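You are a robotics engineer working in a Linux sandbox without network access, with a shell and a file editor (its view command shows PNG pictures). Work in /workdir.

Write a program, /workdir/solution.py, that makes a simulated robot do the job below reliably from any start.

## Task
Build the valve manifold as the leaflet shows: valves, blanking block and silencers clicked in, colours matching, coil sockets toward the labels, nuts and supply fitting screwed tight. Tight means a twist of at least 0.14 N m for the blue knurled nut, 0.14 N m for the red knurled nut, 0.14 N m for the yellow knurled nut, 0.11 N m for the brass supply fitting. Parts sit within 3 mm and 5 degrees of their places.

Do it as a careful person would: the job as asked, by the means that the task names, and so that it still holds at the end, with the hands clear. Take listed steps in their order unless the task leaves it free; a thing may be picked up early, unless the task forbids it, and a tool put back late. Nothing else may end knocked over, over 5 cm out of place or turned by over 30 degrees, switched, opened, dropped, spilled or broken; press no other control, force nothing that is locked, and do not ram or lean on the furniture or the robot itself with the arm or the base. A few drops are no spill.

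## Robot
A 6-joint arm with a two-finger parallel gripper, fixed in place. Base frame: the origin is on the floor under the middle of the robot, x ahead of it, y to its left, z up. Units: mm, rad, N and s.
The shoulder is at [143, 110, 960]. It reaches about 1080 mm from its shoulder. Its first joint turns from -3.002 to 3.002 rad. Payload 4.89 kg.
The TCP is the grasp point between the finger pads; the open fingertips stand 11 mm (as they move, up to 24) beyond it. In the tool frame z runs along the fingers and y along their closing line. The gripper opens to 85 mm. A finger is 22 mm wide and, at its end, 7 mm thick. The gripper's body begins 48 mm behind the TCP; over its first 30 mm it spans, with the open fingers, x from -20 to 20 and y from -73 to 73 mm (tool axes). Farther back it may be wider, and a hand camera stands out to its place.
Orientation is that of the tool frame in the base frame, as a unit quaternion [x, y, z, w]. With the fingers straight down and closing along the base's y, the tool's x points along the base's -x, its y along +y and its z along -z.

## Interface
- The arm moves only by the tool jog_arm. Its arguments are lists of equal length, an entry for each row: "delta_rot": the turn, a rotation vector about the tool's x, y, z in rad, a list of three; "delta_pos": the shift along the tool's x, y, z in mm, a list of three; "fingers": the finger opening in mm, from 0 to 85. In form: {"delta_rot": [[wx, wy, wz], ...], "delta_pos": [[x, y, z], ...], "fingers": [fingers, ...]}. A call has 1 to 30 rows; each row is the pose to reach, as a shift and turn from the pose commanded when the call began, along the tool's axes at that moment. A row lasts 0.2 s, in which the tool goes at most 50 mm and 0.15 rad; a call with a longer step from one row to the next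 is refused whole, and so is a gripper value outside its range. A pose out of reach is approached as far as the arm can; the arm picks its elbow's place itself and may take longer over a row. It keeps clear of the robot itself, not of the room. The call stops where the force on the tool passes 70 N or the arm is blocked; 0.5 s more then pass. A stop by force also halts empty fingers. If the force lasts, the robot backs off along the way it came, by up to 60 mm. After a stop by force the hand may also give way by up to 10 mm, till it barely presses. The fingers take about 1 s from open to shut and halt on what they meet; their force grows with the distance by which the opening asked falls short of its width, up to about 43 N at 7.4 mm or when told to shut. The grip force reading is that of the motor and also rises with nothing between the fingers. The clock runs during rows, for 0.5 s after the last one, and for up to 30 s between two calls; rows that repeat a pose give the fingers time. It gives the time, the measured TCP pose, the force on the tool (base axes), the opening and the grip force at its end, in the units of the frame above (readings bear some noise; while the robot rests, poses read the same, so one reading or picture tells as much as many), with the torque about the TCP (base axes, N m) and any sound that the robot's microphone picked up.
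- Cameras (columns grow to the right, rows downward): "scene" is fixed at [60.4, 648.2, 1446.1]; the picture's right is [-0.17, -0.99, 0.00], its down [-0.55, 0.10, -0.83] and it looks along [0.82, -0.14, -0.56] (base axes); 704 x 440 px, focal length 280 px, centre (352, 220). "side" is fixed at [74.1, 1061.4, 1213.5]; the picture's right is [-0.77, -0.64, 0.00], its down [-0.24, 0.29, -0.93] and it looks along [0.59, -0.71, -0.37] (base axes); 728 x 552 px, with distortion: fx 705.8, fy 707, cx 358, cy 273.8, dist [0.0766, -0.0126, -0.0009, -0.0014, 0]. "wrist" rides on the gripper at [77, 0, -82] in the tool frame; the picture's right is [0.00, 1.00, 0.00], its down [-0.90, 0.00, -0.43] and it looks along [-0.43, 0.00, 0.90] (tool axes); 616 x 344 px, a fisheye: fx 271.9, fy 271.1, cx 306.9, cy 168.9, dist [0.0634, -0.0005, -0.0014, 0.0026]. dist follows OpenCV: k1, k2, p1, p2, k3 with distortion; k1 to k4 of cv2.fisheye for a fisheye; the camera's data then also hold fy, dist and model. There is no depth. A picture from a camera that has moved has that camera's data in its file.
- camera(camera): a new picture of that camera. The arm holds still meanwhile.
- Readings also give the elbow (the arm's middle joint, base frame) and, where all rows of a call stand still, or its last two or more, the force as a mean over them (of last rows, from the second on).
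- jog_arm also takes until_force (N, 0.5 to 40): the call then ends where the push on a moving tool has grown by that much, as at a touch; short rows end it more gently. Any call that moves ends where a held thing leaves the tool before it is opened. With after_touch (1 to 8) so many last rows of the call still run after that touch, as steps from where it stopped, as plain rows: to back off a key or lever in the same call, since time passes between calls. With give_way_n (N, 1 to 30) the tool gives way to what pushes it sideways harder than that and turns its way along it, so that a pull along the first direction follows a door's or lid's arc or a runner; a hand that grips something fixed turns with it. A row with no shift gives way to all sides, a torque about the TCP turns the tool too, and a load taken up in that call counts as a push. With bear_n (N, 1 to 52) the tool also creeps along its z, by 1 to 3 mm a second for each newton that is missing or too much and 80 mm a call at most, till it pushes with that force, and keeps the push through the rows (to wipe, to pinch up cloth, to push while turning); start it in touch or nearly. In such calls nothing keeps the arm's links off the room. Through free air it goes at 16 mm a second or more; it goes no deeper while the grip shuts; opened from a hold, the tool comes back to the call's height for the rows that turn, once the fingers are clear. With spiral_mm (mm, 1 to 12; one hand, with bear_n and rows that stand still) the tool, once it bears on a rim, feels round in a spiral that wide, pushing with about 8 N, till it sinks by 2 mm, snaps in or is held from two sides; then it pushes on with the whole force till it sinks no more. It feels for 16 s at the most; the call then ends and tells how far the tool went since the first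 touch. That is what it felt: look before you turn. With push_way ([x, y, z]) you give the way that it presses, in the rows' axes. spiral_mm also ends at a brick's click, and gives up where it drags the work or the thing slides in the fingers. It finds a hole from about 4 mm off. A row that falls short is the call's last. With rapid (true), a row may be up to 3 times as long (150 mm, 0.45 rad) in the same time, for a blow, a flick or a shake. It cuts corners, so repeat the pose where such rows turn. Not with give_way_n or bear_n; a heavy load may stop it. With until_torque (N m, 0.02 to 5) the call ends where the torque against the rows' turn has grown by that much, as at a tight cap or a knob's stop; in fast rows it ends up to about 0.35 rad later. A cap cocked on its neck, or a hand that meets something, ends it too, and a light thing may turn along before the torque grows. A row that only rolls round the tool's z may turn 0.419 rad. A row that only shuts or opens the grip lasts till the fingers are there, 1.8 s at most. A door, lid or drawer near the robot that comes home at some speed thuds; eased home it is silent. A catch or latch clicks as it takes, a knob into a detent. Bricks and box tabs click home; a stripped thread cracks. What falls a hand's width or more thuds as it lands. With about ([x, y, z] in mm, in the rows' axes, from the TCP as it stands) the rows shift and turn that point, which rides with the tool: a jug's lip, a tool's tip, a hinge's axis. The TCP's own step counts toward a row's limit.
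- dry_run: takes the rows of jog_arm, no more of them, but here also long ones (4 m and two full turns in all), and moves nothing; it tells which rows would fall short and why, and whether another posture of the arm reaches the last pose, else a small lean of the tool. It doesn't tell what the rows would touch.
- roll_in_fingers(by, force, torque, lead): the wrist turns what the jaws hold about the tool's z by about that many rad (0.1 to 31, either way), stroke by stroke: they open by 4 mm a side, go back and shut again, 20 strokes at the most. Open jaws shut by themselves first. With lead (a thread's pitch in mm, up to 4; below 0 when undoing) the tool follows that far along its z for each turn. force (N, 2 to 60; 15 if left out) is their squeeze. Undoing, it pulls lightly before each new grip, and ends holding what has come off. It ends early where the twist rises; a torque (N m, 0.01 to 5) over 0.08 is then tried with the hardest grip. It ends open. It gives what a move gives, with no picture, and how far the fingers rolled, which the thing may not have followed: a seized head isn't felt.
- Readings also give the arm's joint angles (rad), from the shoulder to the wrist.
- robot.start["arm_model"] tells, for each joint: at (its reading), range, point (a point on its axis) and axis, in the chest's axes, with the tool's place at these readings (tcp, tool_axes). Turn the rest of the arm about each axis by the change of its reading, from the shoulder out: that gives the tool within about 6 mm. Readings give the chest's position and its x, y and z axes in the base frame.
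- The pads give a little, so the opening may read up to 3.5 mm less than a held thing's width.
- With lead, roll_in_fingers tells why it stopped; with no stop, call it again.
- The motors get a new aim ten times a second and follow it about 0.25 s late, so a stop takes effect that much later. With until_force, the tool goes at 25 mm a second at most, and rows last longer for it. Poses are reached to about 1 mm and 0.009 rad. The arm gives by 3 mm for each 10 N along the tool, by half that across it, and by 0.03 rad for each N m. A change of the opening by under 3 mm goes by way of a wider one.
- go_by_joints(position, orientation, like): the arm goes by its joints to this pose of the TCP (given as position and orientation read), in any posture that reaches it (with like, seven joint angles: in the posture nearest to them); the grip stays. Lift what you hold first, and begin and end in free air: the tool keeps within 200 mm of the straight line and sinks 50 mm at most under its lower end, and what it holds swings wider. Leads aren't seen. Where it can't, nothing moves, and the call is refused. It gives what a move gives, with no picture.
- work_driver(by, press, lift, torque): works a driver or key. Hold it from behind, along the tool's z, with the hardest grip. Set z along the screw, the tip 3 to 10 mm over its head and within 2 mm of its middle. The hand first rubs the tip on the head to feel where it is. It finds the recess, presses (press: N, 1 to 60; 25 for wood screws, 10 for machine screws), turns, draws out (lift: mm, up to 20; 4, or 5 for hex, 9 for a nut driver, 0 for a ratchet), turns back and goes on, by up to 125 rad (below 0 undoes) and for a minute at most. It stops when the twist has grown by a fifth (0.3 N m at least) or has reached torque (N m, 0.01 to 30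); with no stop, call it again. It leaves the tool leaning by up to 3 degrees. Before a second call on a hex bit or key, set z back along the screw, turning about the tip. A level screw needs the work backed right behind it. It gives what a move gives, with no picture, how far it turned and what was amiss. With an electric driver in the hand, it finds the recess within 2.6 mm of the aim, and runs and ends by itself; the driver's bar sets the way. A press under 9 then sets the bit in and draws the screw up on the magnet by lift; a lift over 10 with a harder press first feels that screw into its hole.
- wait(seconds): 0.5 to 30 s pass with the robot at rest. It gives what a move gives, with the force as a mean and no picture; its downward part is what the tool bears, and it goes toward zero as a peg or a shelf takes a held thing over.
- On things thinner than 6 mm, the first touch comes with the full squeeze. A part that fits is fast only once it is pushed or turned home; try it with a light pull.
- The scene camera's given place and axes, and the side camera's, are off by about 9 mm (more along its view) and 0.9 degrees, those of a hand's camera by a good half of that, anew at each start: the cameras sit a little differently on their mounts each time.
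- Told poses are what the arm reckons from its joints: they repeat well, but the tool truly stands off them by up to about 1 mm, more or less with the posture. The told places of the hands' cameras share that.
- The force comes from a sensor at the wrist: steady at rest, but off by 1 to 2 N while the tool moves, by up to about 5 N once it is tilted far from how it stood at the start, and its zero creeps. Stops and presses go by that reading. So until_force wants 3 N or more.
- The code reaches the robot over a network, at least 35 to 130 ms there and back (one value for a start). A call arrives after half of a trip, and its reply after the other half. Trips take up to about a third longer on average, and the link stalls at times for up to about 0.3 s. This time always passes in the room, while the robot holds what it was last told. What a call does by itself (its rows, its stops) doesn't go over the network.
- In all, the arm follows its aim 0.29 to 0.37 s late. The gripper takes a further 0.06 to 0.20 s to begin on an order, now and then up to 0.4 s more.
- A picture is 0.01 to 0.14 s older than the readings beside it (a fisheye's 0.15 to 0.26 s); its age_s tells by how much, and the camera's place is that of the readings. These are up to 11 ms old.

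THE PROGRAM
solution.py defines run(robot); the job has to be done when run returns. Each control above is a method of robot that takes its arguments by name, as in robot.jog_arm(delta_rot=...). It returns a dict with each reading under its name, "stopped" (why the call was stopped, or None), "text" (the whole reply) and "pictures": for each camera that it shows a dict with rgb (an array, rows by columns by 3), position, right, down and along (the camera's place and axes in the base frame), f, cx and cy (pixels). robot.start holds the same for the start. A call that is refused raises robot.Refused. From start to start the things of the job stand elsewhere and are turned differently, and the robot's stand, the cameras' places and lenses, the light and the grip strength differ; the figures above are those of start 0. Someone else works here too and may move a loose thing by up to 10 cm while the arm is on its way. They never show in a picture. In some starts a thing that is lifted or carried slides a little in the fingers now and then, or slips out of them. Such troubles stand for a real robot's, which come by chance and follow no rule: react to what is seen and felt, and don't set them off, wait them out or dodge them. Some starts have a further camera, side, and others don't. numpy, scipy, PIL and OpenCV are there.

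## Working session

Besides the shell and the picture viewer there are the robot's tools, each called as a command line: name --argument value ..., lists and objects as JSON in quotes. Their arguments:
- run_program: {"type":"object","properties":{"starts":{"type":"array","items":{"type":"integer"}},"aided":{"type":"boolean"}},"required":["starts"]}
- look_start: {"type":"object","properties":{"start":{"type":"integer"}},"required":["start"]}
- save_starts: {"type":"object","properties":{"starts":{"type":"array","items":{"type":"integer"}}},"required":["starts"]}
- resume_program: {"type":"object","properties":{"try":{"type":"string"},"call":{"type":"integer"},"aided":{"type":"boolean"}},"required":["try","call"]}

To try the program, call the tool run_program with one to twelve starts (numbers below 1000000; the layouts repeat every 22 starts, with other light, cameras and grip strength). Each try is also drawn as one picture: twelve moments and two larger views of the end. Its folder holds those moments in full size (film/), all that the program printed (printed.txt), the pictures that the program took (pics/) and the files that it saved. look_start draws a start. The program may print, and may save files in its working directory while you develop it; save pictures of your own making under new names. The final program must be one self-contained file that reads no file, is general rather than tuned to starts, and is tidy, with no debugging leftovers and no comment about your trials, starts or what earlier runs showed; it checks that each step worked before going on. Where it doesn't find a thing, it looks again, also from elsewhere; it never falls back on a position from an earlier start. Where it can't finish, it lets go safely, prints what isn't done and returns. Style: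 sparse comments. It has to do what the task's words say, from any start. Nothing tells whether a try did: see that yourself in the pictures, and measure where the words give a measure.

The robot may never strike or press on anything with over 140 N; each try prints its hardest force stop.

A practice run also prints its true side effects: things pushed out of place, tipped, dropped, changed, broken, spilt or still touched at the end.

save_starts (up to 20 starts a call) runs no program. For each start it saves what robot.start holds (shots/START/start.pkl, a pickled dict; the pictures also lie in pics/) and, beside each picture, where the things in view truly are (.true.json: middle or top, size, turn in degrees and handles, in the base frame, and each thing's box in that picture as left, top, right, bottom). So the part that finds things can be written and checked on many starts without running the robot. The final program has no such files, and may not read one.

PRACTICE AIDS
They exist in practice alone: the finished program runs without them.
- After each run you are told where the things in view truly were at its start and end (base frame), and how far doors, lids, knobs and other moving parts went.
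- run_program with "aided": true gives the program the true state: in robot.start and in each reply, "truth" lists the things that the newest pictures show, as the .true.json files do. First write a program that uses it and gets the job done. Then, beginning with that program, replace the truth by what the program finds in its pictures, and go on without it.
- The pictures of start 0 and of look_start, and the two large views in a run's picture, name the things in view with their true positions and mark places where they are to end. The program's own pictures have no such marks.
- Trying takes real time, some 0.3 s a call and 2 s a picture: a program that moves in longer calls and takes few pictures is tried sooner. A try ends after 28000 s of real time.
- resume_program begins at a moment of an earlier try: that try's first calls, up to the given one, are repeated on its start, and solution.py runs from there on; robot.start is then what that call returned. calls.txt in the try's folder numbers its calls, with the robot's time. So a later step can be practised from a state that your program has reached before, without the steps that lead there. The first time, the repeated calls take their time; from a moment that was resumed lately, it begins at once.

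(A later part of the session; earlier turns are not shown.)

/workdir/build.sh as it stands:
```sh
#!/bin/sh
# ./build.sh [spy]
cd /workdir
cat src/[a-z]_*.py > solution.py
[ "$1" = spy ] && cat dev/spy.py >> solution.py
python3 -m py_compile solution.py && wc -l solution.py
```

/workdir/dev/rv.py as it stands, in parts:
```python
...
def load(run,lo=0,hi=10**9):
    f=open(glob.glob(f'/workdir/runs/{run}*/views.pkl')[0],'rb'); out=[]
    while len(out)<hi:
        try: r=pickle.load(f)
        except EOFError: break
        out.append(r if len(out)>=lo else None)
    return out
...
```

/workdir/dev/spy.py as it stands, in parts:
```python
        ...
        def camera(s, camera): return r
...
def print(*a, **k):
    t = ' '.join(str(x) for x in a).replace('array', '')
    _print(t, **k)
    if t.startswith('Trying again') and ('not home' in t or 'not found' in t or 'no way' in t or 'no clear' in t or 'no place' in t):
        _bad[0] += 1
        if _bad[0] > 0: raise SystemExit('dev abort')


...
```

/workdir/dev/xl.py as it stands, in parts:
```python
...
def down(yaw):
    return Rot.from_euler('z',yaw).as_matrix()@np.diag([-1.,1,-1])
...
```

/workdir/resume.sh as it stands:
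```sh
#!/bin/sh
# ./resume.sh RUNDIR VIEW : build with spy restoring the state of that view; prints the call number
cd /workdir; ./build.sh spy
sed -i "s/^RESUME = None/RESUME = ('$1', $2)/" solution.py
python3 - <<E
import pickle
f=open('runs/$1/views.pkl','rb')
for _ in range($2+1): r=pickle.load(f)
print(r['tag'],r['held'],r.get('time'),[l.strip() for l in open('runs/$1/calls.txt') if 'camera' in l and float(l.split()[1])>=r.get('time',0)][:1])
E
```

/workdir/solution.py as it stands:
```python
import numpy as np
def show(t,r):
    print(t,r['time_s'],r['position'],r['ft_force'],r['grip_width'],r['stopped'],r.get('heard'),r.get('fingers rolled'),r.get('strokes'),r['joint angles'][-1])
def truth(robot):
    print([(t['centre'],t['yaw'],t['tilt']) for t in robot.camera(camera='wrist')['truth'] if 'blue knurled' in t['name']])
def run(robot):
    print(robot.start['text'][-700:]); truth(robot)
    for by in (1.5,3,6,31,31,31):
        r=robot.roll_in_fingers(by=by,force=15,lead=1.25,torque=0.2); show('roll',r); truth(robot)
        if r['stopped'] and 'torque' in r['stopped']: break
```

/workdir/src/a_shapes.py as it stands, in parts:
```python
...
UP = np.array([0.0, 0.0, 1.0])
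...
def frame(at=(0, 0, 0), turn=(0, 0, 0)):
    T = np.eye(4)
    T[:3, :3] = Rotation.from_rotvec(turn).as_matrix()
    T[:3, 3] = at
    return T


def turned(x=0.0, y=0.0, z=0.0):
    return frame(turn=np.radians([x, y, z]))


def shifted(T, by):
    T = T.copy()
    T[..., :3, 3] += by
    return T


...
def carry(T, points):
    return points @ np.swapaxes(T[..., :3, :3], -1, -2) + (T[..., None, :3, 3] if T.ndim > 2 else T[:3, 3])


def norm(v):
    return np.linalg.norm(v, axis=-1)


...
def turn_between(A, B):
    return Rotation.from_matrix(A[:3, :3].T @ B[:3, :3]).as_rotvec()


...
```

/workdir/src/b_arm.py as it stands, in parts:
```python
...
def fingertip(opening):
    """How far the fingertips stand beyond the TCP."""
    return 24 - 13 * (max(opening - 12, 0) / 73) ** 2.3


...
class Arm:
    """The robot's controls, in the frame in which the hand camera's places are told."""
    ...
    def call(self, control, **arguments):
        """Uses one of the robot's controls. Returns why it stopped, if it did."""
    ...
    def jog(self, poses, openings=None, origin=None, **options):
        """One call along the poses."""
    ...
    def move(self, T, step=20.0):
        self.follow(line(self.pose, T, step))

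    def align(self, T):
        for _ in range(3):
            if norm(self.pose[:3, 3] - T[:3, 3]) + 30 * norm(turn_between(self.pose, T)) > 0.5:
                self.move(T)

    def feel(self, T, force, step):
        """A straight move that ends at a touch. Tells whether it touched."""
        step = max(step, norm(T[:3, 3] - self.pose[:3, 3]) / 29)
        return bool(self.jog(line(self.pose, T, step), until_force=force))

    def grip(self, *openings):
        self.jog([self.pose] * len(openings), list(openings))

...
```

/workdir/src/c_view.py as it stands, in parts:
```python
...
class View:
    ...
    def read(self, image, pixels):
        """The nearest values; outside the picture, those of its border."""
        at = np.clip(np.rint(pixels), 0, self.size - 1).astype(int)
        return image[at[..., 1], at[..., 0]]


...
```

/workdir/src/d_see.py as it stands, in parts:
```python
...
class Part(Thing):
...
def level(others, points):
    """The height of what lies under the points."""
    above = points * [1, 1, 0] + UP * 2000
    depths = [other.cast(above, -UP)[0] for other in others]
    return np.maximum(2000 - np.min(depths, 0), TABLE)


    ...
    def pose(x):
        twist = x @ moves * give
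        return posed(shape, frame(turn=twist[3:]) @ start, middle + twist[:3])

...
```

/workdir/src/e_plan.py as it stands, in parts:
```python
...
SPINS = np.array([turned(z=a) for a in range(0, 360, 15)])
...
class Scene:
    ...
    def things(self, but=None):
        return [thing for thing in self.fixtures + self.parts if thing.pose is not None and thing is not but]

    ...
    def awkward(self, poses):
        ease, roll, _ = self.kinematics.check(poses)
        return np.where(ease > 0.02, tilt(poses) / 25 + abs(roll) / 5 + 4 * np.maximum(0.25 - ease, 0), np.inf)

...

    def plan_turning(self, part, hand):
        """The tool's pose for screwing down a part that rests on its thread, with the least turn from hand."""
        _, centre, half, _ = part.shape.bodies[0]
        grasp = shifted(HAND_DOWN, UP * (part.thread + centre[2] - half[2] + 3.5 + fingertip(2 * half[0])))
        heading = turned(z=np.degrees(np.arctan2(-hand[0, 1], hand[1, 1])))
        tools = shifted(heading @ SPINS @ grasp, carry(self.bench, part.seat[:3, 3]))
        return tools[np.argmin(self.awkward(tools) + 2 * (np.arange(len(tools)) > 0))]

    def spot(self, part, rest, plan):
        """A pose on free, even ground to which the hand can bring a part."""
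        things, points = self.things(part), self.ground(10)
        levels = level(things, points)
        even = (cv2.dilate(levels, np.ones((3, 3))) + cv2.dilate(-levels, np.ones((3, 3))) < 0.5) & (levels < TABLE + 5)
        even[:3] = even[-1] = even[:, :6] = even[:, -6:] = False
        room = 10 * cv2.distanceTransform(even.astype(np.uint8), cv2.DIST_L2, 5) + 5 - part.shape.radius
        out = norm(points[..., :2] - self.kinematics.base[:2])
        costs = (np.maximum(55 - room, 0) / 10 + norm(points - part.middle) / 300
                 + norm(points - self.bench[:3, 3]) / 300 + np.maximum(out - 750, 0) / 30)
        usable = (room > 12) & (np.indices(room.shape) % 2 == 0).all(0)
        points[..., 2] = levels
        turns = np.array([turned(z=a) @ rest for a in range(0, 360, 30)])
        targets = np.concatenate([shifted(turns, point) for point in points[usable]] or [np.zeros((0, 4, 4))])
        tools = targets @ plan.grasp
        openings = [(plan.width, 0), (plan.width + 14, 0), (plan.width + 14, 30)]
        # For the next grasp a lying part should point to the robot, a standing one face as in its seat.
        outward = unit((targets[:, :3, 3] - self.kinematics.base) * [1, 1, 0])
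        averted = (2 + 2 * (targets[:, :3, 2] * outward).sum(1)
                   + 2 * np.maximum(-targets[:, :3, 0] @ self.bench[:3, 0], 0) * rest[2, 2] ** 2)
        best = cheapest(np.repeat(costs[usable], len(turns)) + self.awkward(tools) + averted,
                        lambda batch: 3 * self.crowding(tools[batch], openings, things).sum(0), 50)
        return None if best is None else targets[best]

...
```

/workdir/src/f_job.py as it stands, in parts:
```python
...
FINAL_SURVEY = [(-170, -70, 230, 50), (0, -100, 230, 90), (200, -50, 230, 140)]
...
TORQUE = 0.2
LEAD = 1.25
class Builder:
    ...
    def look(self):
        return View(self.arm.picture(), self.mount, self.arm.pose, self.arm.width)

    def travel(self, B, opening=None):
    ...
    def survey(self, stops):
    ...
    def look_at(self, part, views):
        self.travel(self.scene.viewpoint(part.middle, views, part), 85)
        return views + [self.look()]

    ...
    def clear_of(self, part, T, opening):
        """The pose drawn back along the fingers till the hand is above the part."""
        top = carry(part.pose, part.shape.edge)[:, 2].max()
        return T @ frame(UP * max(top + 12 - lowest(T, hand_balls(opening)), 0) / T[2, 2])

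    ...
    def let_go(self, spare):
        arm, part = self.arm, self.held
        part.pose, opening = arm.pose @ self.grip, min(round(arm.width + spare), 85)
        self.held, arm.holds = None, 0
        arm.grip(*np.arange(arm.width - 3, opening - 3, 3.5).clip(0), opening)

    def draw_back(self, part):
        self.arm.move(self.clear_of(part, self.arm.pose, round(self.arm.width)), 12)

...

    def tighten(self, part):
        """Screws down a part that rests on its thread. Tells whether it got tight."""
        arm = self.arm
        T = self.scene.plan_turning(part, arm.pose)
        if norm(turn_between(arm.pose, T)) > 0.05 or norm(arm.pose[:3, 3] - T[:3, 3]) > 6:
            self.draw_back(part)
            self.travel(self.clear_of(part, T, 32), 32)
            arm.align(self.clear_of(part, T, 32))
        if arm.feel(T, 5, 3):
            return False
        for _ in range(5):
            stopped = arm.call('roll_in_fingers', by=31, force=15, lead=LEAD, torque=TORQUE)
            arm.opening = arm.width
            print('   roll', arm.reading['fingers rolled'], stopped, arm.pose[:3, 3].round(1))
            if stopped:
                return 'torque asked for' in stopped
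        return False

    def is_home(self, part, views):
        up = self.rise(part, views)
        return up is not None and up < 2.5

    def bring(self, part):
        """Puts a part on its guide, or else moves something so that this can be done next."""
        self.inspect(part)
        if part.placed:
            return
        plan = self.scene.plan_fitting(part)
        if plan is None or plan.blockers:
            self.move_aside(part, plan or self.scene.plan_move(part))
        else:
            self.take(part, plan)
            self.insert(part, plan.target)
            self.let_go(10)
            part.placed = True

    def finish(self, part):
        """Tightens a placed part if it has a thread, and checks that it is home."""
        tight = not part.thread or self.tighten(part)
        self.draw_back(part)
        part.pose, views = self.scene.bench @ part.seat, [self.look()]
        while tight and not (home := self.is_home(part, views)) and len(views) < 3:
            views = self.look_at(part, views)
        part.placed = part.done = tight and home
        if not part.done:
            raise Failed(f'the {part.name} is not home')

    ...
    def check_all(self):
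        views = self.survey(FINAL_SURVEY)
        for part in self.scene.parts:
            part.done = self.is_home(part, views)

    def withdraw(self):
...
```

View /workdir/runs/020_start17/film.png

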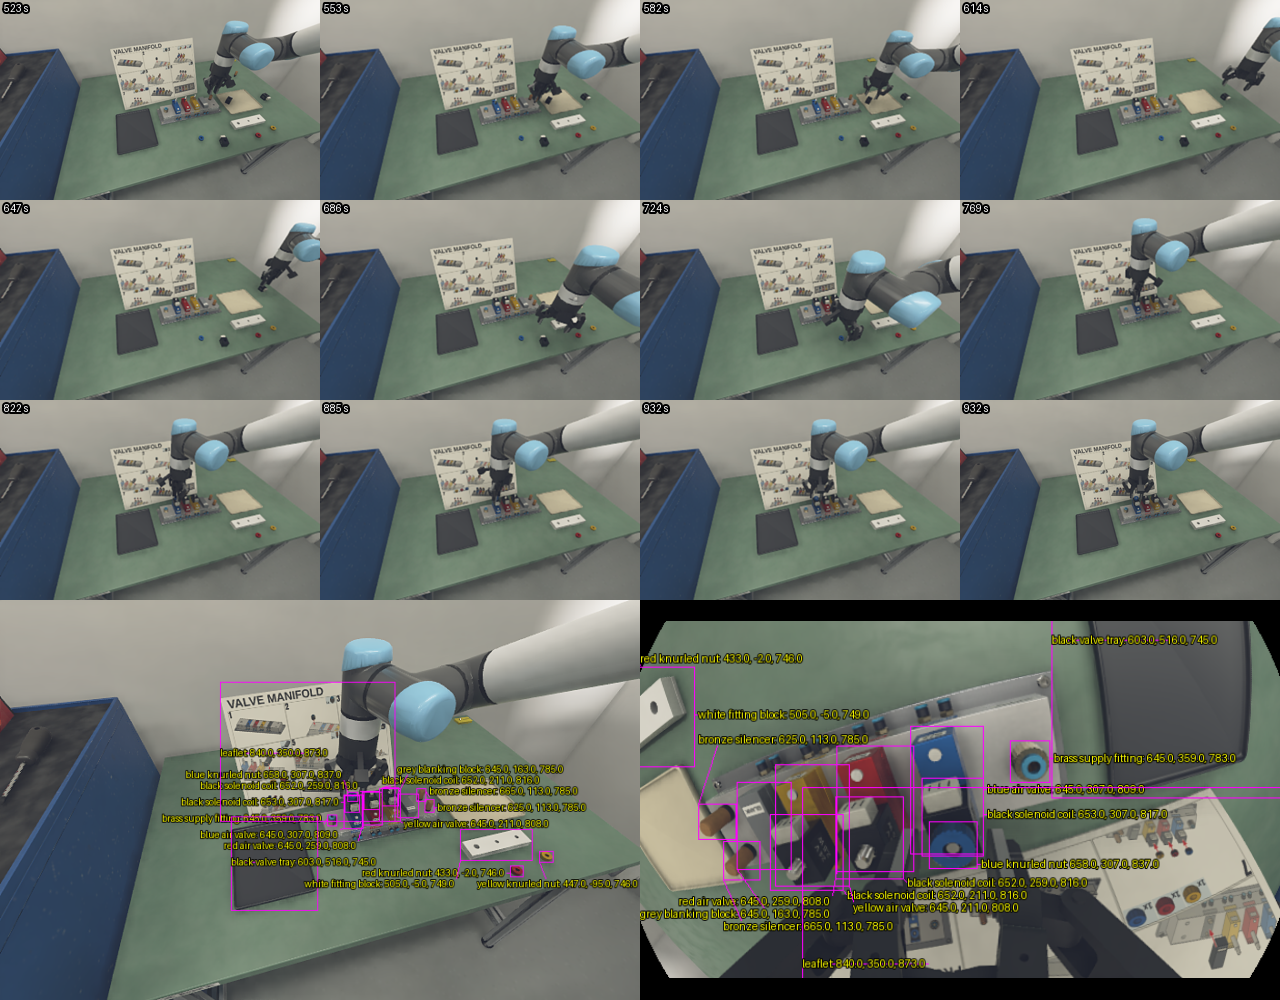

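```bash
cd /workdir && for r in 008 009 010 011 012; do echo == $r; grep -i -E "roll|pop" runs/${r}_start17/printed.txt | cut -c1-260 | head -14; done
```

```text
== 008
roll {'by': 6.28, 'force': 15, 'lead': 1.0} [606.4, 88.0, 801.5] F [-1.4, -0.6, -0.1] T [0.02, -0.07, 0.06] w 0.0 24.9 t 33.7 the grip shut on nothing ['mean force: [-3.19, -5.8, 3.99]', 'stops so far: 7, the hardest at 104 N', 'fingers rolled: 0.0', 'strokes:
roll {'by': 25, 'force': 15, 'lead': 1.0, 'torque': 0.2} [606.3, 88.1, 801.5] F [-0.9, -0.5, -0.6] T [0.05, -0.05, 0.05] w 0.0 24.9 t 36.1 the jaws are shut, and hold nothing ['mean force: [-0.86, -0.37, -0.52]', 'stops so far: 7, the hardest at 104 N', 'finge
== 009
roll {'by': 6.28, 'force': 15, 'lead': 1.0} [645.6, 360.6, 807.5] F [0.0, 0.2, -0.4] T [-0.01, -0.01, 0.01] w 32.3 0.0 t 102.2  ['mean force: [-0.28, 0.05, -0.47]', 'fingers rolled: 6.283', 'strokes: 4'] ['mean force', 'fingers rolled', 'strokes']
roll {'by': 25, 'force': 15, 'lead': 1.0, 'torque': 0.2} [645.3, 359.4, 804.9] F [-0.2, 0.1, 0.3] T [-0.02, -0.02, -0.01] w 32.3 0.0 t 167.8  ['mean force: [-0.22, 0.26, 0.45]', 'fingers rolled: 17.977', 'strokes: 7'] ['mean force', 'fingers rolled', 'strokes'
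== 010
roll {'by': 25, 'force': 15, 'lead': 1.3, 'torque': 0.2} [645.2, 359.3, 805.1] F [-0.1, 0.3, 0.1] T [-0.03, -0.02, -0.02] w 32.3 0.1 t 191.2 the twist at the wrist rose to the torque asked for ['mean force: [-0.21, 0.33, -0.07]', 'fingers rolled: 0.663', 'stro
fingers rolled: 0.663
== 011
move err [ 0.  -0.1 15.4] [0. 0. 0.] [657.0, 306.9, 865.4] F [-0.4, -0.3, -0.3] T [0.0, -0.1, 0.01] w 22.0 30.2 t 340.9 ['heard: pop', 'stopped in row 12: the force on the tool changed by as much ']
roll {'by': 31, 'force': 15, 'lead': 1.25, 'torque': 0.2} [656.6, 307.2, 862.5] F [-0.1, 0.2, -0.4] T [-0.01, -0.03, -0.02] w 32.7 0.0 t 405.9 ['mean force: [-0.38, -0.12, -0.19]', 'fingers rolled: 18.151', 'strokes: 7']
roll {'by': 31, 'force': 15, 'lead': 1.25, 'torque': 0.2} [656.6, 306.9, 859.8] F [-0.6, -0.2, 0.3] T [0.03, -0.09, -0.01] w 32.7 0.1 t 467.9 ['mean force: [-0.81, -0.18, 0.03]', 'heard: snap', 'fingers rolled: 15.708', 'strokes: 6']
roll {'by': 31, 'force': 15, 'lead': 1.25, 'torque': 0.2} [657.0, 307.4, 859.3] F [-1.2, 0.5, 0.1] T [-0.07, -0.17, -0.03] w 33.4 0.1 t 503.6 ['mean force: [-0.9, 0.61, -0.19]', 'fingers rolled: 4.032', 'strokes: 4', 'stopped: the twist at the wrist rose to th
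== 012
```

```bash
cd /workdir && mkdir -p exp && cat > exp/head.py <<'E'

np.set_printoptions(legacy='1.25', suppress=True, precision=2, linewidth=200)
def show(t, arm):
    r = arm.reading
    print(t, 't%.0f' % r['time_s'], r['position'], 'F', r.get('mean force') or r['ft_force'], 'T', r['ft_torque'], 'w', r['grip_width'], r['finger_force'], 'j7 %.2f' % r['joint angles'][-1], r.get('heard') or '', (r['stopped'] or '')[:70])
def truth(robot, keys=('blue',)):
    print('    ', [(t['name'][:12], t['centre'], t['yaw'], t['tilt']) for t in robot.camera(camera='wrist')['truth'] if any(k in t['name'] for k in keys)])
E
cat > exp/e1.py <<'E'
def run(robot):
    arm = Arm(robot)
    print(arm.kinematics.limits[6])
    arm.call('wait', seconds=0.5); show('open', arm)
    T = arm.pose
    for w in (26, 22.5, 19):
        arm.jog([T] * 3, [w] * 3); show('grip %s' % w, arm)
    truth(robot)
    for axis in (1, 0):
        for d in (0.3, 0.6, 0.9, 1.2, 0, -0.3, -0.6, -0.9, -1.2, 0):
            arm.jog([T @ frame(np.eye(3)[axis] * d)] * 3); show('axis %d %.1f' % (axis, d), arm)
    truth(robot)
E
cat src/a_shapes.py src/b_arm.py exp/head.py exp/e1.py > solution.py
```

```text
(no output)
```

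resume_program --try "019_start17" --call 291 --aided true

```text
start 17: the program ran to its end; ended at 786 s after 26 calls; force stops 0; side effects: blue coil nut is still touched; picture: runs/021_start17/film.png
truly, at the start (base frame, mm): black solenoid coil middle [620.0, -211.0, 754.0], turned -86.0 degrees; black solenoid coil middle [444.0, 164.0, 754.0], turned 79.0 degrees; black solenoid coil middle [650.0, 1.0, 758.0], turned 35.0 degrees; blue air valve middle [511.0, 329.0, 772.0], turned -76.0 degrees; blue knurled nut middle [482.0, 246.0, 746.0], turned 86.0 degrees; red air valve middle [451.0, 494.0, 772.0], turned -75.0 degrees; red knurled nut middle [433.0, -2.0, 746.0], turned -84.0 degrees; yellow air valve middle [442.0, 393.0, 772.0], turned -102.0 degrees; yellow knurled nut middle [447.0, -95.0, 746.0], turned 70.0 degrees; grey blanking block middle [610.0, 549.0, 753.0], turned 111.0 degrees; bronze silencer middle [848.0, -181.0, 761.0], turned -85.0 degrees; bronze silencer middle [451.0, 84.0, 761.0], turned -154.0 degrees; brass supply fitting middle [771.0, 50.0, 754.0], turned -134.0 degrees; white fitting block middle [505.0, -5.0, 749.0], turned -90.0 degrees; leaflet middle [840.0, 350.0, 873.0], turned -86.0 degrees; cream coil tray middle [640.0, -55.0, 745.0], turned -90.0 degrees
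truly, at the end (base frame, mm): black solenoid coil middle [652.0, 259.0, 816.0], turned -90.0 degrees; black solenoid coil middle [652.0, 211.0, 816.0], turned -90.0 degrees; black solenoid coil middle [653.0, 307.0, 817.0], turned -89.0 degrees; blue air valve middle [646.0, 307.0, 809.0], turned -89.0 degrees; blue knurled nut middle [658.0, 307.0, 844.0], turned 89.0 degrees; red air valve middle [645.0, 259.0, 808.0], turned -90.0 degrees; red knurled nut middle [433.0, -2.0, 746.0], turned -84.0 degrees; yellow air valve middle [645.0, 211.0, 808.0], turned -90.0 degrees; yellow knurled nut middle [447.0, -95.0, 746.0], turned 70.0 degrees; grey blanking block middle [645.0, 163.0, 785.0], turned -90.0 degrees; bronze silencer middle [625.0, 113.0, 785.0], turned -70.0 degrees; bronze silencer middle [665.0, 113.0, 785.0], turned -154.0 degrees; brass supply fitting middle [645.0, 359.0, 783.0], turned -116.0 degrees; leaflet middle [840.0, 350.0, 873.0], turned -86.0 degrees; black valve tray middle [603.0, 516.0, 745.0], turned -90.0 degrees; white fitting block middle [505.0, -5.0, 749.0], turned -90.0 degrees
64.4] F [0.08, -0.49, 0.12] T [0.1, -0.02, -0.02] w 22.4 0.0 j7 0.02  
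grip 19 t758 [656.3, 306.9, 864.5] F [0.23, -0.58, 0.13] T [0.08, -0.02, -0.04] w 21.7 11.6 j7 0.02  
     [('blue air val', [645.0, 307.0, 808.0], -90.0, 0), ('blue knurled', [657.0, 307.0, 844.0], 86.0, 0)]
axis 1 0.3 t759 [656.3, 306.9, 864.4] F [0.11, -0.21, 0.13] T [0.1, 0.02, -0.05] w 21.7 11.6 j7 0.02  
axis 1 0.6 t761 [656.5, 307.1, 864.4] F [-0.73, -2.51, -0.14] T [-0.13, 0.01, -0.04] w 21.7 10.7 j7 0.02  
axis 1 0.9 t762 [655.9, 308.9, 864.4] F [0.33, -1.31, -0.28] T [-0.13, -0.04, -0.06] w 21.3 10.7 j7 0.03 pop 
axis 1 1.2 t763 [656.2, 307.8, 864.5] F [0.86, 0.78, -0.62] T [-0.04, -0.01, -0.04] w 21.3 11.5 j7 0.02  
axis 1 0.0 t765 [655.9, 307.1, 864.6] F [0.73, 1.45, -0.54] T [0.04, 0.01, -0.04] w 21.3 11.6 j7 0.01  
axis 1 -0.3 t766 [656.8, 307.1, 864.6] F [-1.27, 0.74, -0.45] T [0.12, 0.03, -0.02] w 21.3 10.7 j7 0.03  
axis 1 -0.6 t768 [656.6, 306.4, 864.6] F [0.91, 1.44, -0.33] T [0.18, 0.05, -0.04] w 21.3 11.5 j7 0.02  
axis 1 -0.9 t769 [656.5, 305.7, 864.4] F [1.08, 1.84, 0.08] T [0.21, 0.02, -0.05] w 21.3 11.3 j7 0.01  
axis 1 -1.2 t770 [656.6, 306.0, 864.4] F [0.72, 1.4, 0.43] T [0.12, 0.04, -0.05] w 21.3 10.8 j7 0.02  
axis 1 0.0 t772 [655.9, 306.4, 864.5] F [1.78, 0.29, -0.15] T [-0.06, -0.01, -0.01] w 21.3 11.1 j7 0.02  
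axis 0 0.3 t773 [655.9, 306.5, 864.5] F [1.97, -0.12, -0.17] T [-0.03, -0.04, -0.01] w 21.3 10.9 j7 0.03  
axis 0 0.6 t774 [656.3, 306.9, 864.6] F [0.88, -0.73, -0.21] T [-0.02, 0.02, -0.01] w 21.3 10.7 j7 0.02  
axis 0 0.9 t776 [655.9, 307.0, 864.8] F [2.8, -0.48, -0.57] T [-0.08, -0.02, -0.02] w 21.3 11.1 j7 0.02  
axis 0 1.2 t777 [654.7, 306.3, 865.7] F [2.65, 0.41, 0.92] T [-0.02, -0.06, -0.03] w 21.3 11.3 j7 0.02  
axis 0 0.0 t779 [656.0, 307.2, 864.8] F [1.38, 0.19, 4.08] T [-0.01, 0.03, -0.03] w 21.3 10.8 j7 0.02 snap 
axis 0 -0.3 t780 [656.1, 307.0, 864.6] F [0.02, -0.05, 4.98] T [-0.03, 0.03, -0.04] w 21.3 11.1 j7 0.02  
axis 0 -0.6 t782 [656.2, 307.0, 864.6] F [-2.31, 0.22, 5.26] T [0.04, 0.11, -0.04] w 21.3 11.3 j7 0.02  
axis 0 -0.9 t783 [656.7, 307.2, 864.4] F [-2.37, 0.99, 5.3] T [-0.07, 0.16, -0.03] w 21.3 11.1 j7 0.02 pop 
axis 0 -1.2 t784 [658.4, 307.0, 865.0] F [-1.72, 1.14, 5.46] T [0.06, 0.06, -0.02] w 21.3 11.4 j7 0.02  
axis 0 0.0 t786 [657.4, 307.1, 864.6] F [1.08, 0.09, 4.2] T [-0.05, 0.01, -0.04] w 21.3 11.0 j7 0.02  
     [('blue air val', [646.0, 307.0, 809.0], -89.0, 1), ('blue knurled', [658.0, 307.0, 844.0], 89.0, 1)]
```

```bash
cd /workdir && ls runs | tail -3 && head -8 runs/021_start17/printed.txt && tail -3 runs/021_start17/calls.txt && tail -4 runs/020_start17/calls.txt
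```

```text
019_start17
020_start17
021_start17
[-3.05  3.05]
open t753 [656.3, 306.9, 864.5] F [0.12, 0.01, 0.22] T [0.03, -0.01, -0.01] w 31.9 0.0 j7 0.02  
grip 26 t755 [656.3, 306.9, 864.4] F [0.21, -0.17, 0.23] T [0.06, 0.01, -0.01] w 26.2 0.1 j7 0.02  
grip 22.5 t756 [656.3, 306.9, 864.4] F [0.08, -0.49, 0.12] T [0.1, -0.02, -0.02] w 22.4 0.0 j7 0.02  
grip 19 t758 [656.3, 306.9, 864.5] F [0.23, -0.58, 0.13] T [0.08, -0.02, -0.04] w 21.7 11.6 j7 0.02  
     [('blue air val', [645.0, 307.0, 808.0], -90.0, 0), ('blue knurled', [657.0, 307.0, 844.0], 86.0, 0)]
axis 1 0.3 t759 [656.3, 306.9, 864.4] F [0.11, -0.21, 0.13] T [0.1, 0.02, -0.05] w 21.7 11.6 j7 0.02  
axis 1 0.6 t761 [656.5, 307.1, 864.4] F [-0.73, -2.51, -0.14] T [-0.13, 0.01, -0.04] w 21.7 10.7 j7 0.02  
315 784.3 s jog_arm
316 785.6 s jog_arm
317 785.8 s camera
300 884.8 s roll_in_fingers
301 884.9 s camera
302 931.8 s roll_in_fingers
303 931.9 s camera
```

```bash
cd /workdir && cat > exp/e2.py <<'E'
def run(robot):
    arm = Arm(robot)
    show('start', arm); truth(robot)
    arm.move(shifted(arm.pose, 18 * UP)); show('up', arm)
    arm.grip(0); show('shut', arm)
    T = arm.pose; T[:2, 3] = 656.6, 307.0
    arm.align(T)
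    for f in (5, 10):
        arm.feel(shifted(T, -22 * UP), f, 1.3); show('press %d' % f, arm)
        arm.move(T, 3); show('back', arm); truth(robot)
    arm.feel(shifted(T, -22 * UP), 16, 1.3); show('press 16', arm)
    arm.move(T, 3); show('back', arm); truth(robot)
    # several sounds in one call
    arm.grip(32)
    G = T.copy(); G[2, 3] = 857.5
    arm.move(G, 4); arm.grip(25, 22, 18); show('grip', arm)
    rows = [G @ frame([0, y, z]) for y, z in [(0,0),(1,0),(2,0),(2,0),(0,0),(0,1),(0,2),(0,3),(0,3),(0,0),(1,0),(2,0),(2,0),(0,0),(0,1),(0,2),(0,3),(0,3),(0,0),(1,0),(2,0),(2,0),(0,0),(0,0)]]
    arm.jog(rows); show('wiggle', arm); truth(robot)
    print(arm.reading['text'][-200:])
E
cat src/a_shapes.py src/b_arm.py exp/head.py exp/e2.py > solution.py
```

```text
(no output)
```

resume_program --try "020_start17" --call 302 --aided true

```text
start 17: the program ran to its end; ended at 965 s after 18 calls; force stops 0; side effects: blue coil nut is still touched; picture: runs/022_start17/film.png
truly, at the start (base frame, mm): black solenoid coil middle [620.0, -211.0, 754.0], turned -86.0 degrees; black solenoid coil middle [444.0, 164.0, 754.0], turned 79.0 degrees; black solenoid coil middle [650.0, 1.0, 758.0], turned 35.0 degrees; blue air valve middle [511.0, 329.0, 772.0], turned -76.0 degrees; blue knurled nut middle [482.0, 246.0, 746.0], turned 86.0 degrees; red air valve middle [451.0, 494.0, 772.0], turned -75.0 degrees; red knurled nut middle [433.0, -2.0, 746.0], turned -84.0 degrees; yellow air valve middle [442.0, 393.0, 772.0], turned -102.0 degrees; yellow knurled nut middle [447.0, -95.0, 746.0], turned 70.0 degrees; grey blanking block middle [610.0, 549.0, 753.0], turned 111.0 degrees; bronze silencer middle [848.0, -181.0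, 761.0], turned -85.0 degrees; bronze silencer middle [451.0, 84.0, 761.0], turned -154.0 degrees; brass supply fitting middle [771.0, 50.0, 754.0], turned -134.0 degrees; white fitting block middle [505.0, -5.0, 749.0], turned -90.0 degrees; leaflet middle [840.0, 350.0, 873.0], turned -86.0 degrees; cream coil tray middle [640.0, -55.0, 745.0], turned -90.0 degrees
truly, at the end (base frame, mm): black solenoid coil middle [652.0, 259.0, 816.0], turned -90.0 degrees; black solenoid coil middle [652.0, 211.0, 816.0], turned -90.0 degrees; black solenoid coil middle [652.0, 307.0, 816.0], turned -89.0 degrees; blue air valve middle [645.0, 307.0, 808.0], turned -89.0 degrees; blue knurled nut middle [657.0, 307.0, 836.0], turned 63.0 degrees; red air valve middle [645.0, 259.0, 808.0], turned -90.0 degrees; red knurled nut middle [433.0, -2.0, 746.0], turned -84.0 degrees; yellow air valve middle [645.0, 211.0, 808.0], turned -90.0 degrees; yellow knurled nut middle [447.0, -95.0, 746.0], turned 70.0 degrees; grey blanking block middle [645.0, 163.0, 785.0], turned -90.0 degrees; bronze silencer middle [625.0, 113.0, 785.0], turned -70.0 degrees; bronze silencer middle [665.0, 113.0, 785.0], turned -154.0 degrees; brass supply fitting middle [645.0, 359.0, 783.0], turned -116.0 degrees; leaflet middle [840.0, 350.0, 873.0], turned -86.0 degrees; black valve tray middle [603.0, 516.0, 745.0], turned -90.0 degrees; white fitting block middle [505.0, -5.0, 749.0], turned -90.0 degrees
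start t932 [658.9, 307.0, 860.1] F [0.61, -0.17, 0.39] T [0.03, 0.05, -0.04] w 32.3 0.2 j7 0.53  the twist at the wrist rose to the torque asked for
     [('blue air val', [645.0, 307.0, 809.0], -89.0, 1), ('blue knurled', [658.0, 307.0, 837.0], 63.0, 1)]
up t933 [658.8, 306.9, 877.8] F [0.36, -0.09, 0.0] T [-0.01, 0.05, -0.03] w 32.3 0.1 j7 0.53  
shut t935 [658.8, 306.9, 877.8] F [0.13, 0.13, 0.22] T [-0.01, 0.01, -0.04] w 0.0 26.4 j7 0.53  
press 5 t940 [656.7, 307.3, 866.3] F [0.4, 0.2, 0.8] T [0.0, 0.05, -0.01] w 0.0 25.7 j7 0.53 snap stopped in row 14: the force on the tool changed by as much as was ask
back t942 [656.8, 307.2, 877.7] F [0.53, -0.12, -0.5] T [0.07, 0.08, -0.04] w 0.0 26.1 j7 0.53  
     [('blue air val', [645.0, 307.0, 808.0], -89.0, 0), ('blue knurled', [657.0, 307.0, 836.0], 63.0, 0)]
press 10 t945 [656.4, 307.2, 866.3] F [1.0, 0.2, 1.8] T [0.01, 0.1, -0.02] w 0.0 25.5 j7 0.53  stopped in row 14: the force on the tool changed by as much as was ask
back t947 [656.5, 307.2, 878.0] F [0.74, 0.07, 0.12] T [0.01, 0.12, -0.05] w 0.0 25.7 j7 0.53  
     [('blue air val', [645.0, 307.0, 808.0], -89.0, 0), ('blue knurled', [657.0, 307.0, 836.0], 63.0, 0)]
press 16 t951 [656.6, 306.9, 866.3] F [0.3, -0.3, 1.4] T [0.06, 0.1, -0.03] w 0.0 25.9 j7 0.53  stopped in row 17: the force on the tool changed by as much as was ask
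back t953 [656.7, 306.4, 877.4] F [0.73, 0.28, -0.26] T [-0.03, 0.13, -0.03] w 0.0 25.9 j7 0.53  
     [('blue air val', [645.0, 307.0, 808.0], -89.0, 0), ('blue knurled', [657.0, 307.0, 836.0], 63.0, 0)]
grip t959 [656.7, 307.6, 857.4] F [1.23, 0.97, 0.49] T [-0.02, 0.1, -0.03] w 21.7 14.5 j7 0.53  
wiggle t964 [656.5, 307.6, 857.3] F [2.4, 2.9, -0.1] T [0.05, 0.16, 0.04] w 21.7 14.1 j7 0.53  
     [('blue air val', [645.0, 307.0, 808.0], -89.0, 0), ('blue knurled', [657.0, 307.0, 836.0], 63.0, 0)]
 0.534]
elbow: [281.9, 70.1, 1316.0]
joints allow a turn about the tool's z of: [2.443, -3.491]
chest position: [0.0, 0.1, 960.0]
chest axes: [[1.0, 0.0, 0.0], [0.0, 1.0, -0.0001], [0.0, 0.0001, 1.0]]
```

```bash
cd /workdir && cat runs/022_start17/printed.txt
```

```text
start t932 [658.9, 307.0, 860.1] F [0.61, -0.17, 0.39] T [0.03, 0.05, -0.04] w 32.3 0.2 j7 0.53  the twist at the wrist rose to the torque asked for
     [('blue air val', [645.0, 307.0, 809.0], -89.0, 1), ('blue knurled', [658.0, 307.0, 837.0], 63.0, 1)]
up t933 [658.8, 306.9, 877.8] F [0.36, -0.09, 0.0] T [-0.01, 0.05, -0.03] w 32.3 0.1 j7 0.53  
shut t935 [658.8, 306.9, 877.8] F [0.13, 0.13, 0.22] T [-0.01, 0.01, -0.04] w 0.0 26.4 j7 0.53  
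press 5 t940 [656.7, 307.3, 866.3] F [0.4, 0.2, 0.8] T [0.0, 0.05, -0.01] w 0.0 25.7 j7 0.53 snap stopped in row 14: the force on the tool changed by as much as was ask
back t942 [656.8, 307.2, 877.7] F [0.53, -0.12, -0.5] T [0.07, 0.08, -0.04] w 0.0 26.1 j7 0.53  
     [('blue air val', [645.0, 307.0, 808.0], -89.0, 0), ('blue knurled', [657.0, 307.0, 836.0], 63.0, 0)]
press 10 t945 [656.4, 307.2, 866.3] F [1.0, 0.2, 1.8] T [0.01, 0.1, -0.02] w 0.0 25.5 j7 0.53  stopped in row 14: the force on the tool changed by as much as was ask
back t947 [656.5, 307.2, 878.0] F [0.74, 0.07, 0.12] T [0.01, 0.12, -0.05] w 0.0 25.7 j7 0.53  
     [('blue air val', [645.0, 307.0, 808.0], -89.0, 0), ('blue knurled', [657.0, 307.0, 836.0], 63.0, 0)]
press 16 t951 [656.6, 306.9, 866.3] F [0.3, -0.3, 1.4] T [0.06, 0.1, -0.03] w 0.0 25.9 j7 0.53  stopped in row 17: the force on the tool changed by as much as was ask
back t953 [656.7, 306.4, 877.4] F [0.73, 0.28, -0.26] T [-0.03, 0.13, -0.03] w 0.0 25.9 j7 0.53  
     [('blue air val', [645.0, 307.0, 808.0], -89.0, 0), ('blue knurled', [657.0, 307.0, 836.0], 63.0, 0)]
grip t959 [656.7, 307.6, 857.4] F [1.23, 0.97, 0.49] T [-0.02, 0.1, -0.03] w 21.7 14.5 j7 0.53  
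wiggle t964 [656.5, 307.6, 857.3] F [2.4, 2.9, -0.1] T [0.05, 0.16, 0.04] w 21.7 14.1 j7 0.53  
     [('blue air val', [645.0, 307.0, 808.0], -89.0, 0), ('blue knurled', [657.0, 307.0, 836.0], 63.0, 0)]
 0.534]
elbow: [281.9, 70.1, 1316.0]
joints allow a turn about the tool's z of: [2.443, -3.491]
chest position: [0.0, 0.1, 960.0]
chest axes: [[1.0, 0.0, 0.0], [0.0, 1.0, -0.0001], [0.0, 0.0001, 1.0]]
```

```bash
cd /workdir && python3 - <<'E'
import re
p='src/e_plan.py'; s=open(p).read()
a=s.index('    def plan_turning'); b=s.index('    def spot')
s=s[:a]+'''    def overhead(self, point, hand):
        """An upright tool pose at a point, turned from hand's heading only if the arm needs that."""
        heading = turned(z=np.degrees(np.arctan2(-hand[0, 1], hand[1, 1])))
        tools = shifted(heading @ SPINS @ HAND_DOWN, point)
        return tools[np.argmin(self.awkward(tools) + 2 * (np.arange(len(tools)) > 0))]

'''+s[b:]
open(p,'w').write(s)

p='src/f_job.py'; s=open(p).read()
a=s.index('    def tighten'); b=s.index('    def is_home')
s=s[:a]+'''    def come_down_on(self, part, point, opening, force):
        """Brings the upright hand down to a point over a placed part. Tells whether it touched."""
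        arm, T = self.arm, self.scene.overhead(point, self.arm.pose)
        if norm(turn_between(arm.pose, T)) > 0.05 or norm(arm.pose[:3, 3] - T[:3, 3]) > 8 or not opening:
            self.draw_back(part)
            above = shifted(T, UP * max(level(self.scene.things(), point) + 10 + fingertip(0) - point[2], 0))
            if norm(turn_between(arm.pose, T)) > 0.05:
                self.travel(above, opening)
            arm.grip(opening)
            arm.align(above)
        return arm.feel(T, force, 1.5)

    def tighten(self, part):
        """Screws down a part that rests on its thread. Tells whether it got tight."""
        arm, seat = self.arm, carry(self.scene.bench, part.seat[:3, 3])
        _, centre, half, _ = part.shape.bodies[0]
        grasp = seat + UP * (centre[2] - half[2] + 3.5 + fingertip(2 * half[0]))
        up = min(part.pose[2, 3] - seat[2], part.thread)
        for _ in range(8):
            if self.come_down_on(part, grasp + UP * max(up, 0), 32, 5):
                return False
            stopped = arm.call('roll_in_fingers', by=31, force=15, lead=LEAD, torque=TORQUE)
            up -= LEAD * arm.reading['fingers rolled'] / (2 * np.pi)
            print('   roll', arm.reading['fingers rolled'], stopped, arm.pose[:3, 3].round(1), arm.reading.get('heard'))
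            arm.grip(32)
            # A valve that jumps out of its catch is told as a thing that has come off.
            if stopped and 'come off' not in stopped:
                return 'torque asked for' in stopped
        return False

    def press_home(self, part):
        """Presses on a placed part's top, so that a catch under it takes again. Tells whether it is down."""
        arm = self.arm
        top = carry(part.pose, max(part.shape.bodies, key=lambda body: body[1][2] + body[2][2])[1])
        top[2] = level(self.scene.things(), top) + fingertip(0)
        for _ in range(3):
            arm.sounds = ''
            self.come_down_on(part, top - 12 * UP, 0, 12)
            high = arm.pose[2, 3] - top[2]
            arm.move(shifted(arm.pose, 12 * UP), 4)
            print('   home', round(high, 1), arm.sounds.split())
            if 'pop' not in arm.sounds:
                return abs(high) < 2
        return False

'''+s[b:]
s=s.replace('''        tight = not part.thread or self.tighten(part)
        self.draw_back(part)
        part.pose, views = self.scene.bench @ part.seat, [self.look()]
        while tight and not (home := self.is_home(part, views)) and len(views) < 3:
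            views = self.look_at(part, views)
        part.placed = part.done = tight and home
''','''        fast = not part.thread or self.tighten(part)
        self.draw_back(part)
        part.pose = self.scene.bench @ part.seat
        if fast and (part.thread or 'pop' in self.arm.sounds):
            fast = self.press_home(part)
        views = [self.look()]
        while fast and not (home := self.is_home(part, views)) and len(views) < 3:
            views = self.look_at(part, views)
        part.placed = part.done = fast and home
''')
open(p,'w').write(s)
E
python3 - <<'E'
import pickle
f=open('/workdir/runs/019_start17/views.pkl','rb')
i=0
while True:
    try: r=pickle.load(f)
    except EOFError: break
    if i>22: print(i,r['tag'],r['held'],r['time'])
    i+=1
E
```

```text
23 insert coil for the yellow valve 703.9
24 finish None 715.9
25 inspect None 719.5
26 inspect None 724.5
27 take None 731.0
28 insert blue nut 742.6
29 finish None 770.1
```

```bash
cd /workdir && python3 - <<'E'
p='src/f_job.py'; s=open(p).read()
a=s.index('    def come_down_on'); b=s.index('    def is_home')
s=s[:a]+'''    def hover(self, point, opening):
        """Brings the upright hand to 10 mm above what stands at a point."""
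        point = point * [1, 1, 0] + UP * (level(self.scene.things(), point) + 10 + fingertip(0))
        T = self.scene.overhead(point, self.arm.pose)
        self.travel(T, opening)
        self.arm.align(T)
        return T

    def tighten(self, part):
        """Screws down a part that rests on its thread. Tells whether it got tight."""
        arm, seat = self.arm, carry(self.scene.bench, part.seat[:3, 3])
        _, centre, half, _ = part.shape.bodies[0]
        grasp = seat + UP * (centre[2] - half[2] + 3.5 + fingertip(2 * half[0]))
        up = min(part.pose[2, 3] - seat[2], part.thread)
        self.hover(seat, 32)
        for _ in range(8):
            if arm.feel(self.scene.overhead(grasp + UP * max(up, 0), arm.pose), 5, 2):
                return False
            stopped = arm.call('roll_in_fingers', by=31, force=15, lead=LEAD, torque=TORQUE)
            up -= LEAD * arm.reading['fingers rolled'] / (2 * np.pi)
            print('   roll', arm.reading['fingers rolled'], stopped, arm.pose[:3, 3].round(1), arm.reading.get('heard'))
            arm.grip(32)
            # A valve that jumps out of its catch is told as a thing that has come off.
            if stopped and 'come off' not in stopped:
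                return 'torque asked for' in stopped
        return False

    def press_home(self, part):
        """Presses on a placed part's top, so that a catch under it takes again. Tells whether it is down."""
        arm = self.arm
        _, crown, _, _ = max(part.shape.bodies, key=lambda body: body[1][2] + body[2][2])
        T = self.hover(carry(part.pose, crown), 0)
        for _ in range(3):
            arm.sounds = ''
            arm.feel(shifted(T, -24 * UP), 12, 1.5)
            depth = T[2, 3] - arm.pose[2, 3]
            arm.move(T, 4)
            print('   home', part.name, round(10 - depth, 1), arm.sounds.split())
            if 'pop' not in arm.sounds:
                return abs(depth - 10) < 2
        return False

'''+s[b:]
s=s.replace("if fast and (part.thread or 'pop' in self.arm.sounds):","if fast and 'pop' in self.arm.sounds:")
s=s.replace('''            self.let_go(10)
            part.placed = True
''','''            self.let_go(10)
            part.placed = True
            self.draw_back(part)
''')
s=s.replace('''        top = carry(part.pose, part.shape.edge)[:, 2].max()
        return T @''','''        top = max(carry(part.pose, part.shape.edge)[:, 2].max(), level(self.scene.things(), part.middle))
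        return T @''')
s=s.replace('''        views = self.survey(FINAL_SURVEY)
        for part in self.scene.parts:
            part.done = self.is_home(part, views)
''','''        down = [not part.clicks or self.press_home(part) for part in self.scene.parts]
        views = self.survey(FINAL_SURVEY)
        for part, is_down in zip(self.scene.parts, down):
            part.done = is_down and self.is_home(part, views)
''')
s=s.replace('''        fast = not part.thread or self.tighten(part)
        self.draw_back(part)
''','''        fast = not part.thread or self.tighten(part)
        if part.thread:
            self.draw_back(part)
''')
open(p,'w').write(s)
E
./resume.sh 019_start17 26
```

```text
1702 solution.py
inspect None 724.5 ['277 724.6 s camera']
```

resume_program --try "019_start17" --call 277 --aided true

```text
start 17: the program ran to its end; ended at 1535 s after 171 calls; force stops 0; side effects: none; picture: runs/023_start17/film.png
truly, at the start (base frame, mm): black solenoid coil middle [620.0, -211.0, 754.0], turned -86.0 degrees; black solenoid coil middle [444.0, 164.0, 754.0], turned 79.0 degrees; black solenoid coil middle [650.0, 1.0, 758.0], turned 35.0 degrees; blue air valve middle [511.0, 329.0, 772.0], turned -76.0 degrees; blue knurled nut middle [482.0, 246.0, 746.0], turned 86.0 degrees; red air valve middle [451.0, 494.0, 772.0], turned -75.0 degrees; red knurled nut middle [433.0, -2.0, 746.0], turned -84.0 degrees; yellow air valve middle [442.0, 393.0, 772.0], turned -102.0 degrees; yellow knurled nut middle [447.0, -95.0, 746.0], turned 70.0 degrees; grey blanking block middle [610.0, 549.0, 753.0], turned 111.0 degrees; bronze silencer middle [848.0, -181.0, 761.0], turned -85.0 degrees; bronze silencer middle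 [451.0, 84.0, 761.0], turned -154.0 degrees; brass supply fitting middle [771.0, 50.0, 754.0], turned -134.0 degrees; white fitting block middle [505.0, -5.0, 749.0], turned -90.0 degrees; leaflet middle [840.0, 350.0, 873.0], turned -86.0 degrees; cream coil tray middle [640.0, -55.0, 745.0], turned -90.0 degrees
truly, at the end (base frame, mm): black solenoid coil middle [652.0, 259.0, 816.0], turned -91.0 degrees; black solenoid coil middle [652.0, 211.0, 816.0], turned -91.0 degrees; black solenoid coil middle [652.0, 307.0, 816.0], turned -90.0 degrees; blue air valve middle [645.0, 307.0, 808.0], turned -90.0 degrees; blue knurled nut middle [657.0, 307.0, 836.0], turned 62.0 degrees; red air valve middle [645.0, 259.0, 808.0], turned -91.0 degrees; red knurled nut middle [657.0, 259.0, 836.0], turned -92.0 degrees; yellow air valve middle [645.0, 211.0, 808.0], turned -91.0 degrees; yellow knurled nut middle [657.0, 211.0, 836.0], turned 79.0 degrees; grey blanking block middle [645.0, 163.0, 785.0], turned -90.0 degrees; bronze silencer middle [625.0, 113.0, 785.0], turned -70.0 degrees; bronze silencer middle [665.0, 113.0, 785.0], turned -154.0 degrees; brass supply fitting middle [645.0, 359.0, 783.0], turned -116.0 degrees; cream coil tray middle [640.0, -55.0, 745.0], turned -90.0 degrees; white fitting block middle [505.0, -5.0, 749.0], turned -90.0 degrees; leaflet middle [840.0, 350.0, 873.0], turned -86.0 degrees
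or [656.6 308.  857.6] snap
   home blue nut 0.1 []
   guide blue nut 1 [3.25 0.67 0.44]
   guide blue nut 2 [-0.36  0.62  0.59]
[v8 t988] red nut: [432.3  -1.4 746. ] yaw 0.0 tilt 0.0 TRUE-est [ 0.7 -0.6 -0. ] yaw -84.0 tilt 0 cpu 0.4
   fit ('tilt 0', ([-0.,  0., 27.]), 22.0, 36.0, ([656., 260., 830.]), 'tilt 0', []) cpu 1.4
   hover 0.45 0.1
   took [432.3  -1.4 746. ] yaw 0.0 tilt 0.0 TRUE-est [ 0.7 -0.6 -0. ] yaw -84.0 tilt 0 21.7
   held TRUE-est [ 0.1 -0.5 -0.2] yaw -69.0 tilt 0
   slide [-0.59  3.52  0.63]
   deck [-0.18  0.11  0.  ] 0.85
   press 5 [-0.1 -0.1  0.5] [] True
   roll 7.295 it has come off its thread and is still held [656.9 260.2 863.7] pop
   roll 17.104 None [656.9 260.4 860. ] None
   roll 6.283 it has come off its thread and is still held [656.2 260.3 858.1] None
   roll 7.086 the twist at the wrist rose to the torque asked for [656.3 259.6 856.3] snap
   home red nut 0.1 []
   guide red nut 1 [3.36 0.56 0.57]
   guide red nut 2 [0.22 0.55 0.7 ]
[v14 t1227] yellow nut: [446.3 -94.  746. ] yaw 0.0 tilt 0.0 TRUE-est [ 0.7 -1.  -0. ] yaw 70.0 tilt 0 cpu 0.4
   fit ('tilt 0', ([-0.,  0., 27.]), 22.0, 36.0, ([656., 212., 830.]), 'tilt 0', []) cpu 1.1
   hover 0.49 0.4
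   took [446.4 -93.9 746. ] yaw 0.0 tilt 0.0 TRUE-est [ 0.6 -1.1 -0. ] yaw 70.0 tilt 0 21.7
   held TRUE-est [ 0.2 -1.5  0.2] yaw 100.0 tilt 1
   slide [-0.54  2.9   0.61]
   deck [-0.06 -0.05  0.  ] 0.82
   press 5 [-0.  -0.1  0.9] [] True
   roll 18.151 None [657.1 211.4 862.2] pop
   roll 15.708 None [656.9 211.9 858.3] snap
   roll 3.944 the twist at the wrist rose to the torque asked for [656.7 211.7 856.3] None
   home yellow nut 0.2 []
   guide yellow nut 1 [3.38 0.62 0.36]
   guide yellow nut 2 [-0.16  0.65  0.47]
   home blue valve 0.2 []
   home red valve -0.1 []
   home yellow valve 0.2 []
   home blanking block 0.2 []
   home rear silencer -0.3 []
   home front silencer 0.3 []
   guide supply fitting 3 [0.65 0.62 0.43]
   guide blue valve 3 [1.29 0.62 0.04]
   guide red valve 3 [ 1.09  0.59 -0.02]
   guide yellow valve 3 [ 0.12  0.59 -0.01]
   guide blanking block 3 [0.26 0.65 0.  ]
   guide rear silencer 3 [0.18 0.62 0.72]
   guide front silencer 3 [0.33 0.61 0.68]
   guide coil for the blue valve 3 [0.86 0.5  0.48]
   guide coil for the red valve 3 [0.61 0.49 0.44]
   guide coil for the yellow valve 3 [0.36 0.57 0.48]
   guide blue nut 3 [-2.11  0.75  0.57]
   guide red nut 3 [-0.06  0.58  0.56]
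   guide yellow nut 3 [0.35 0.6  0.39]
The manifold is built.
```

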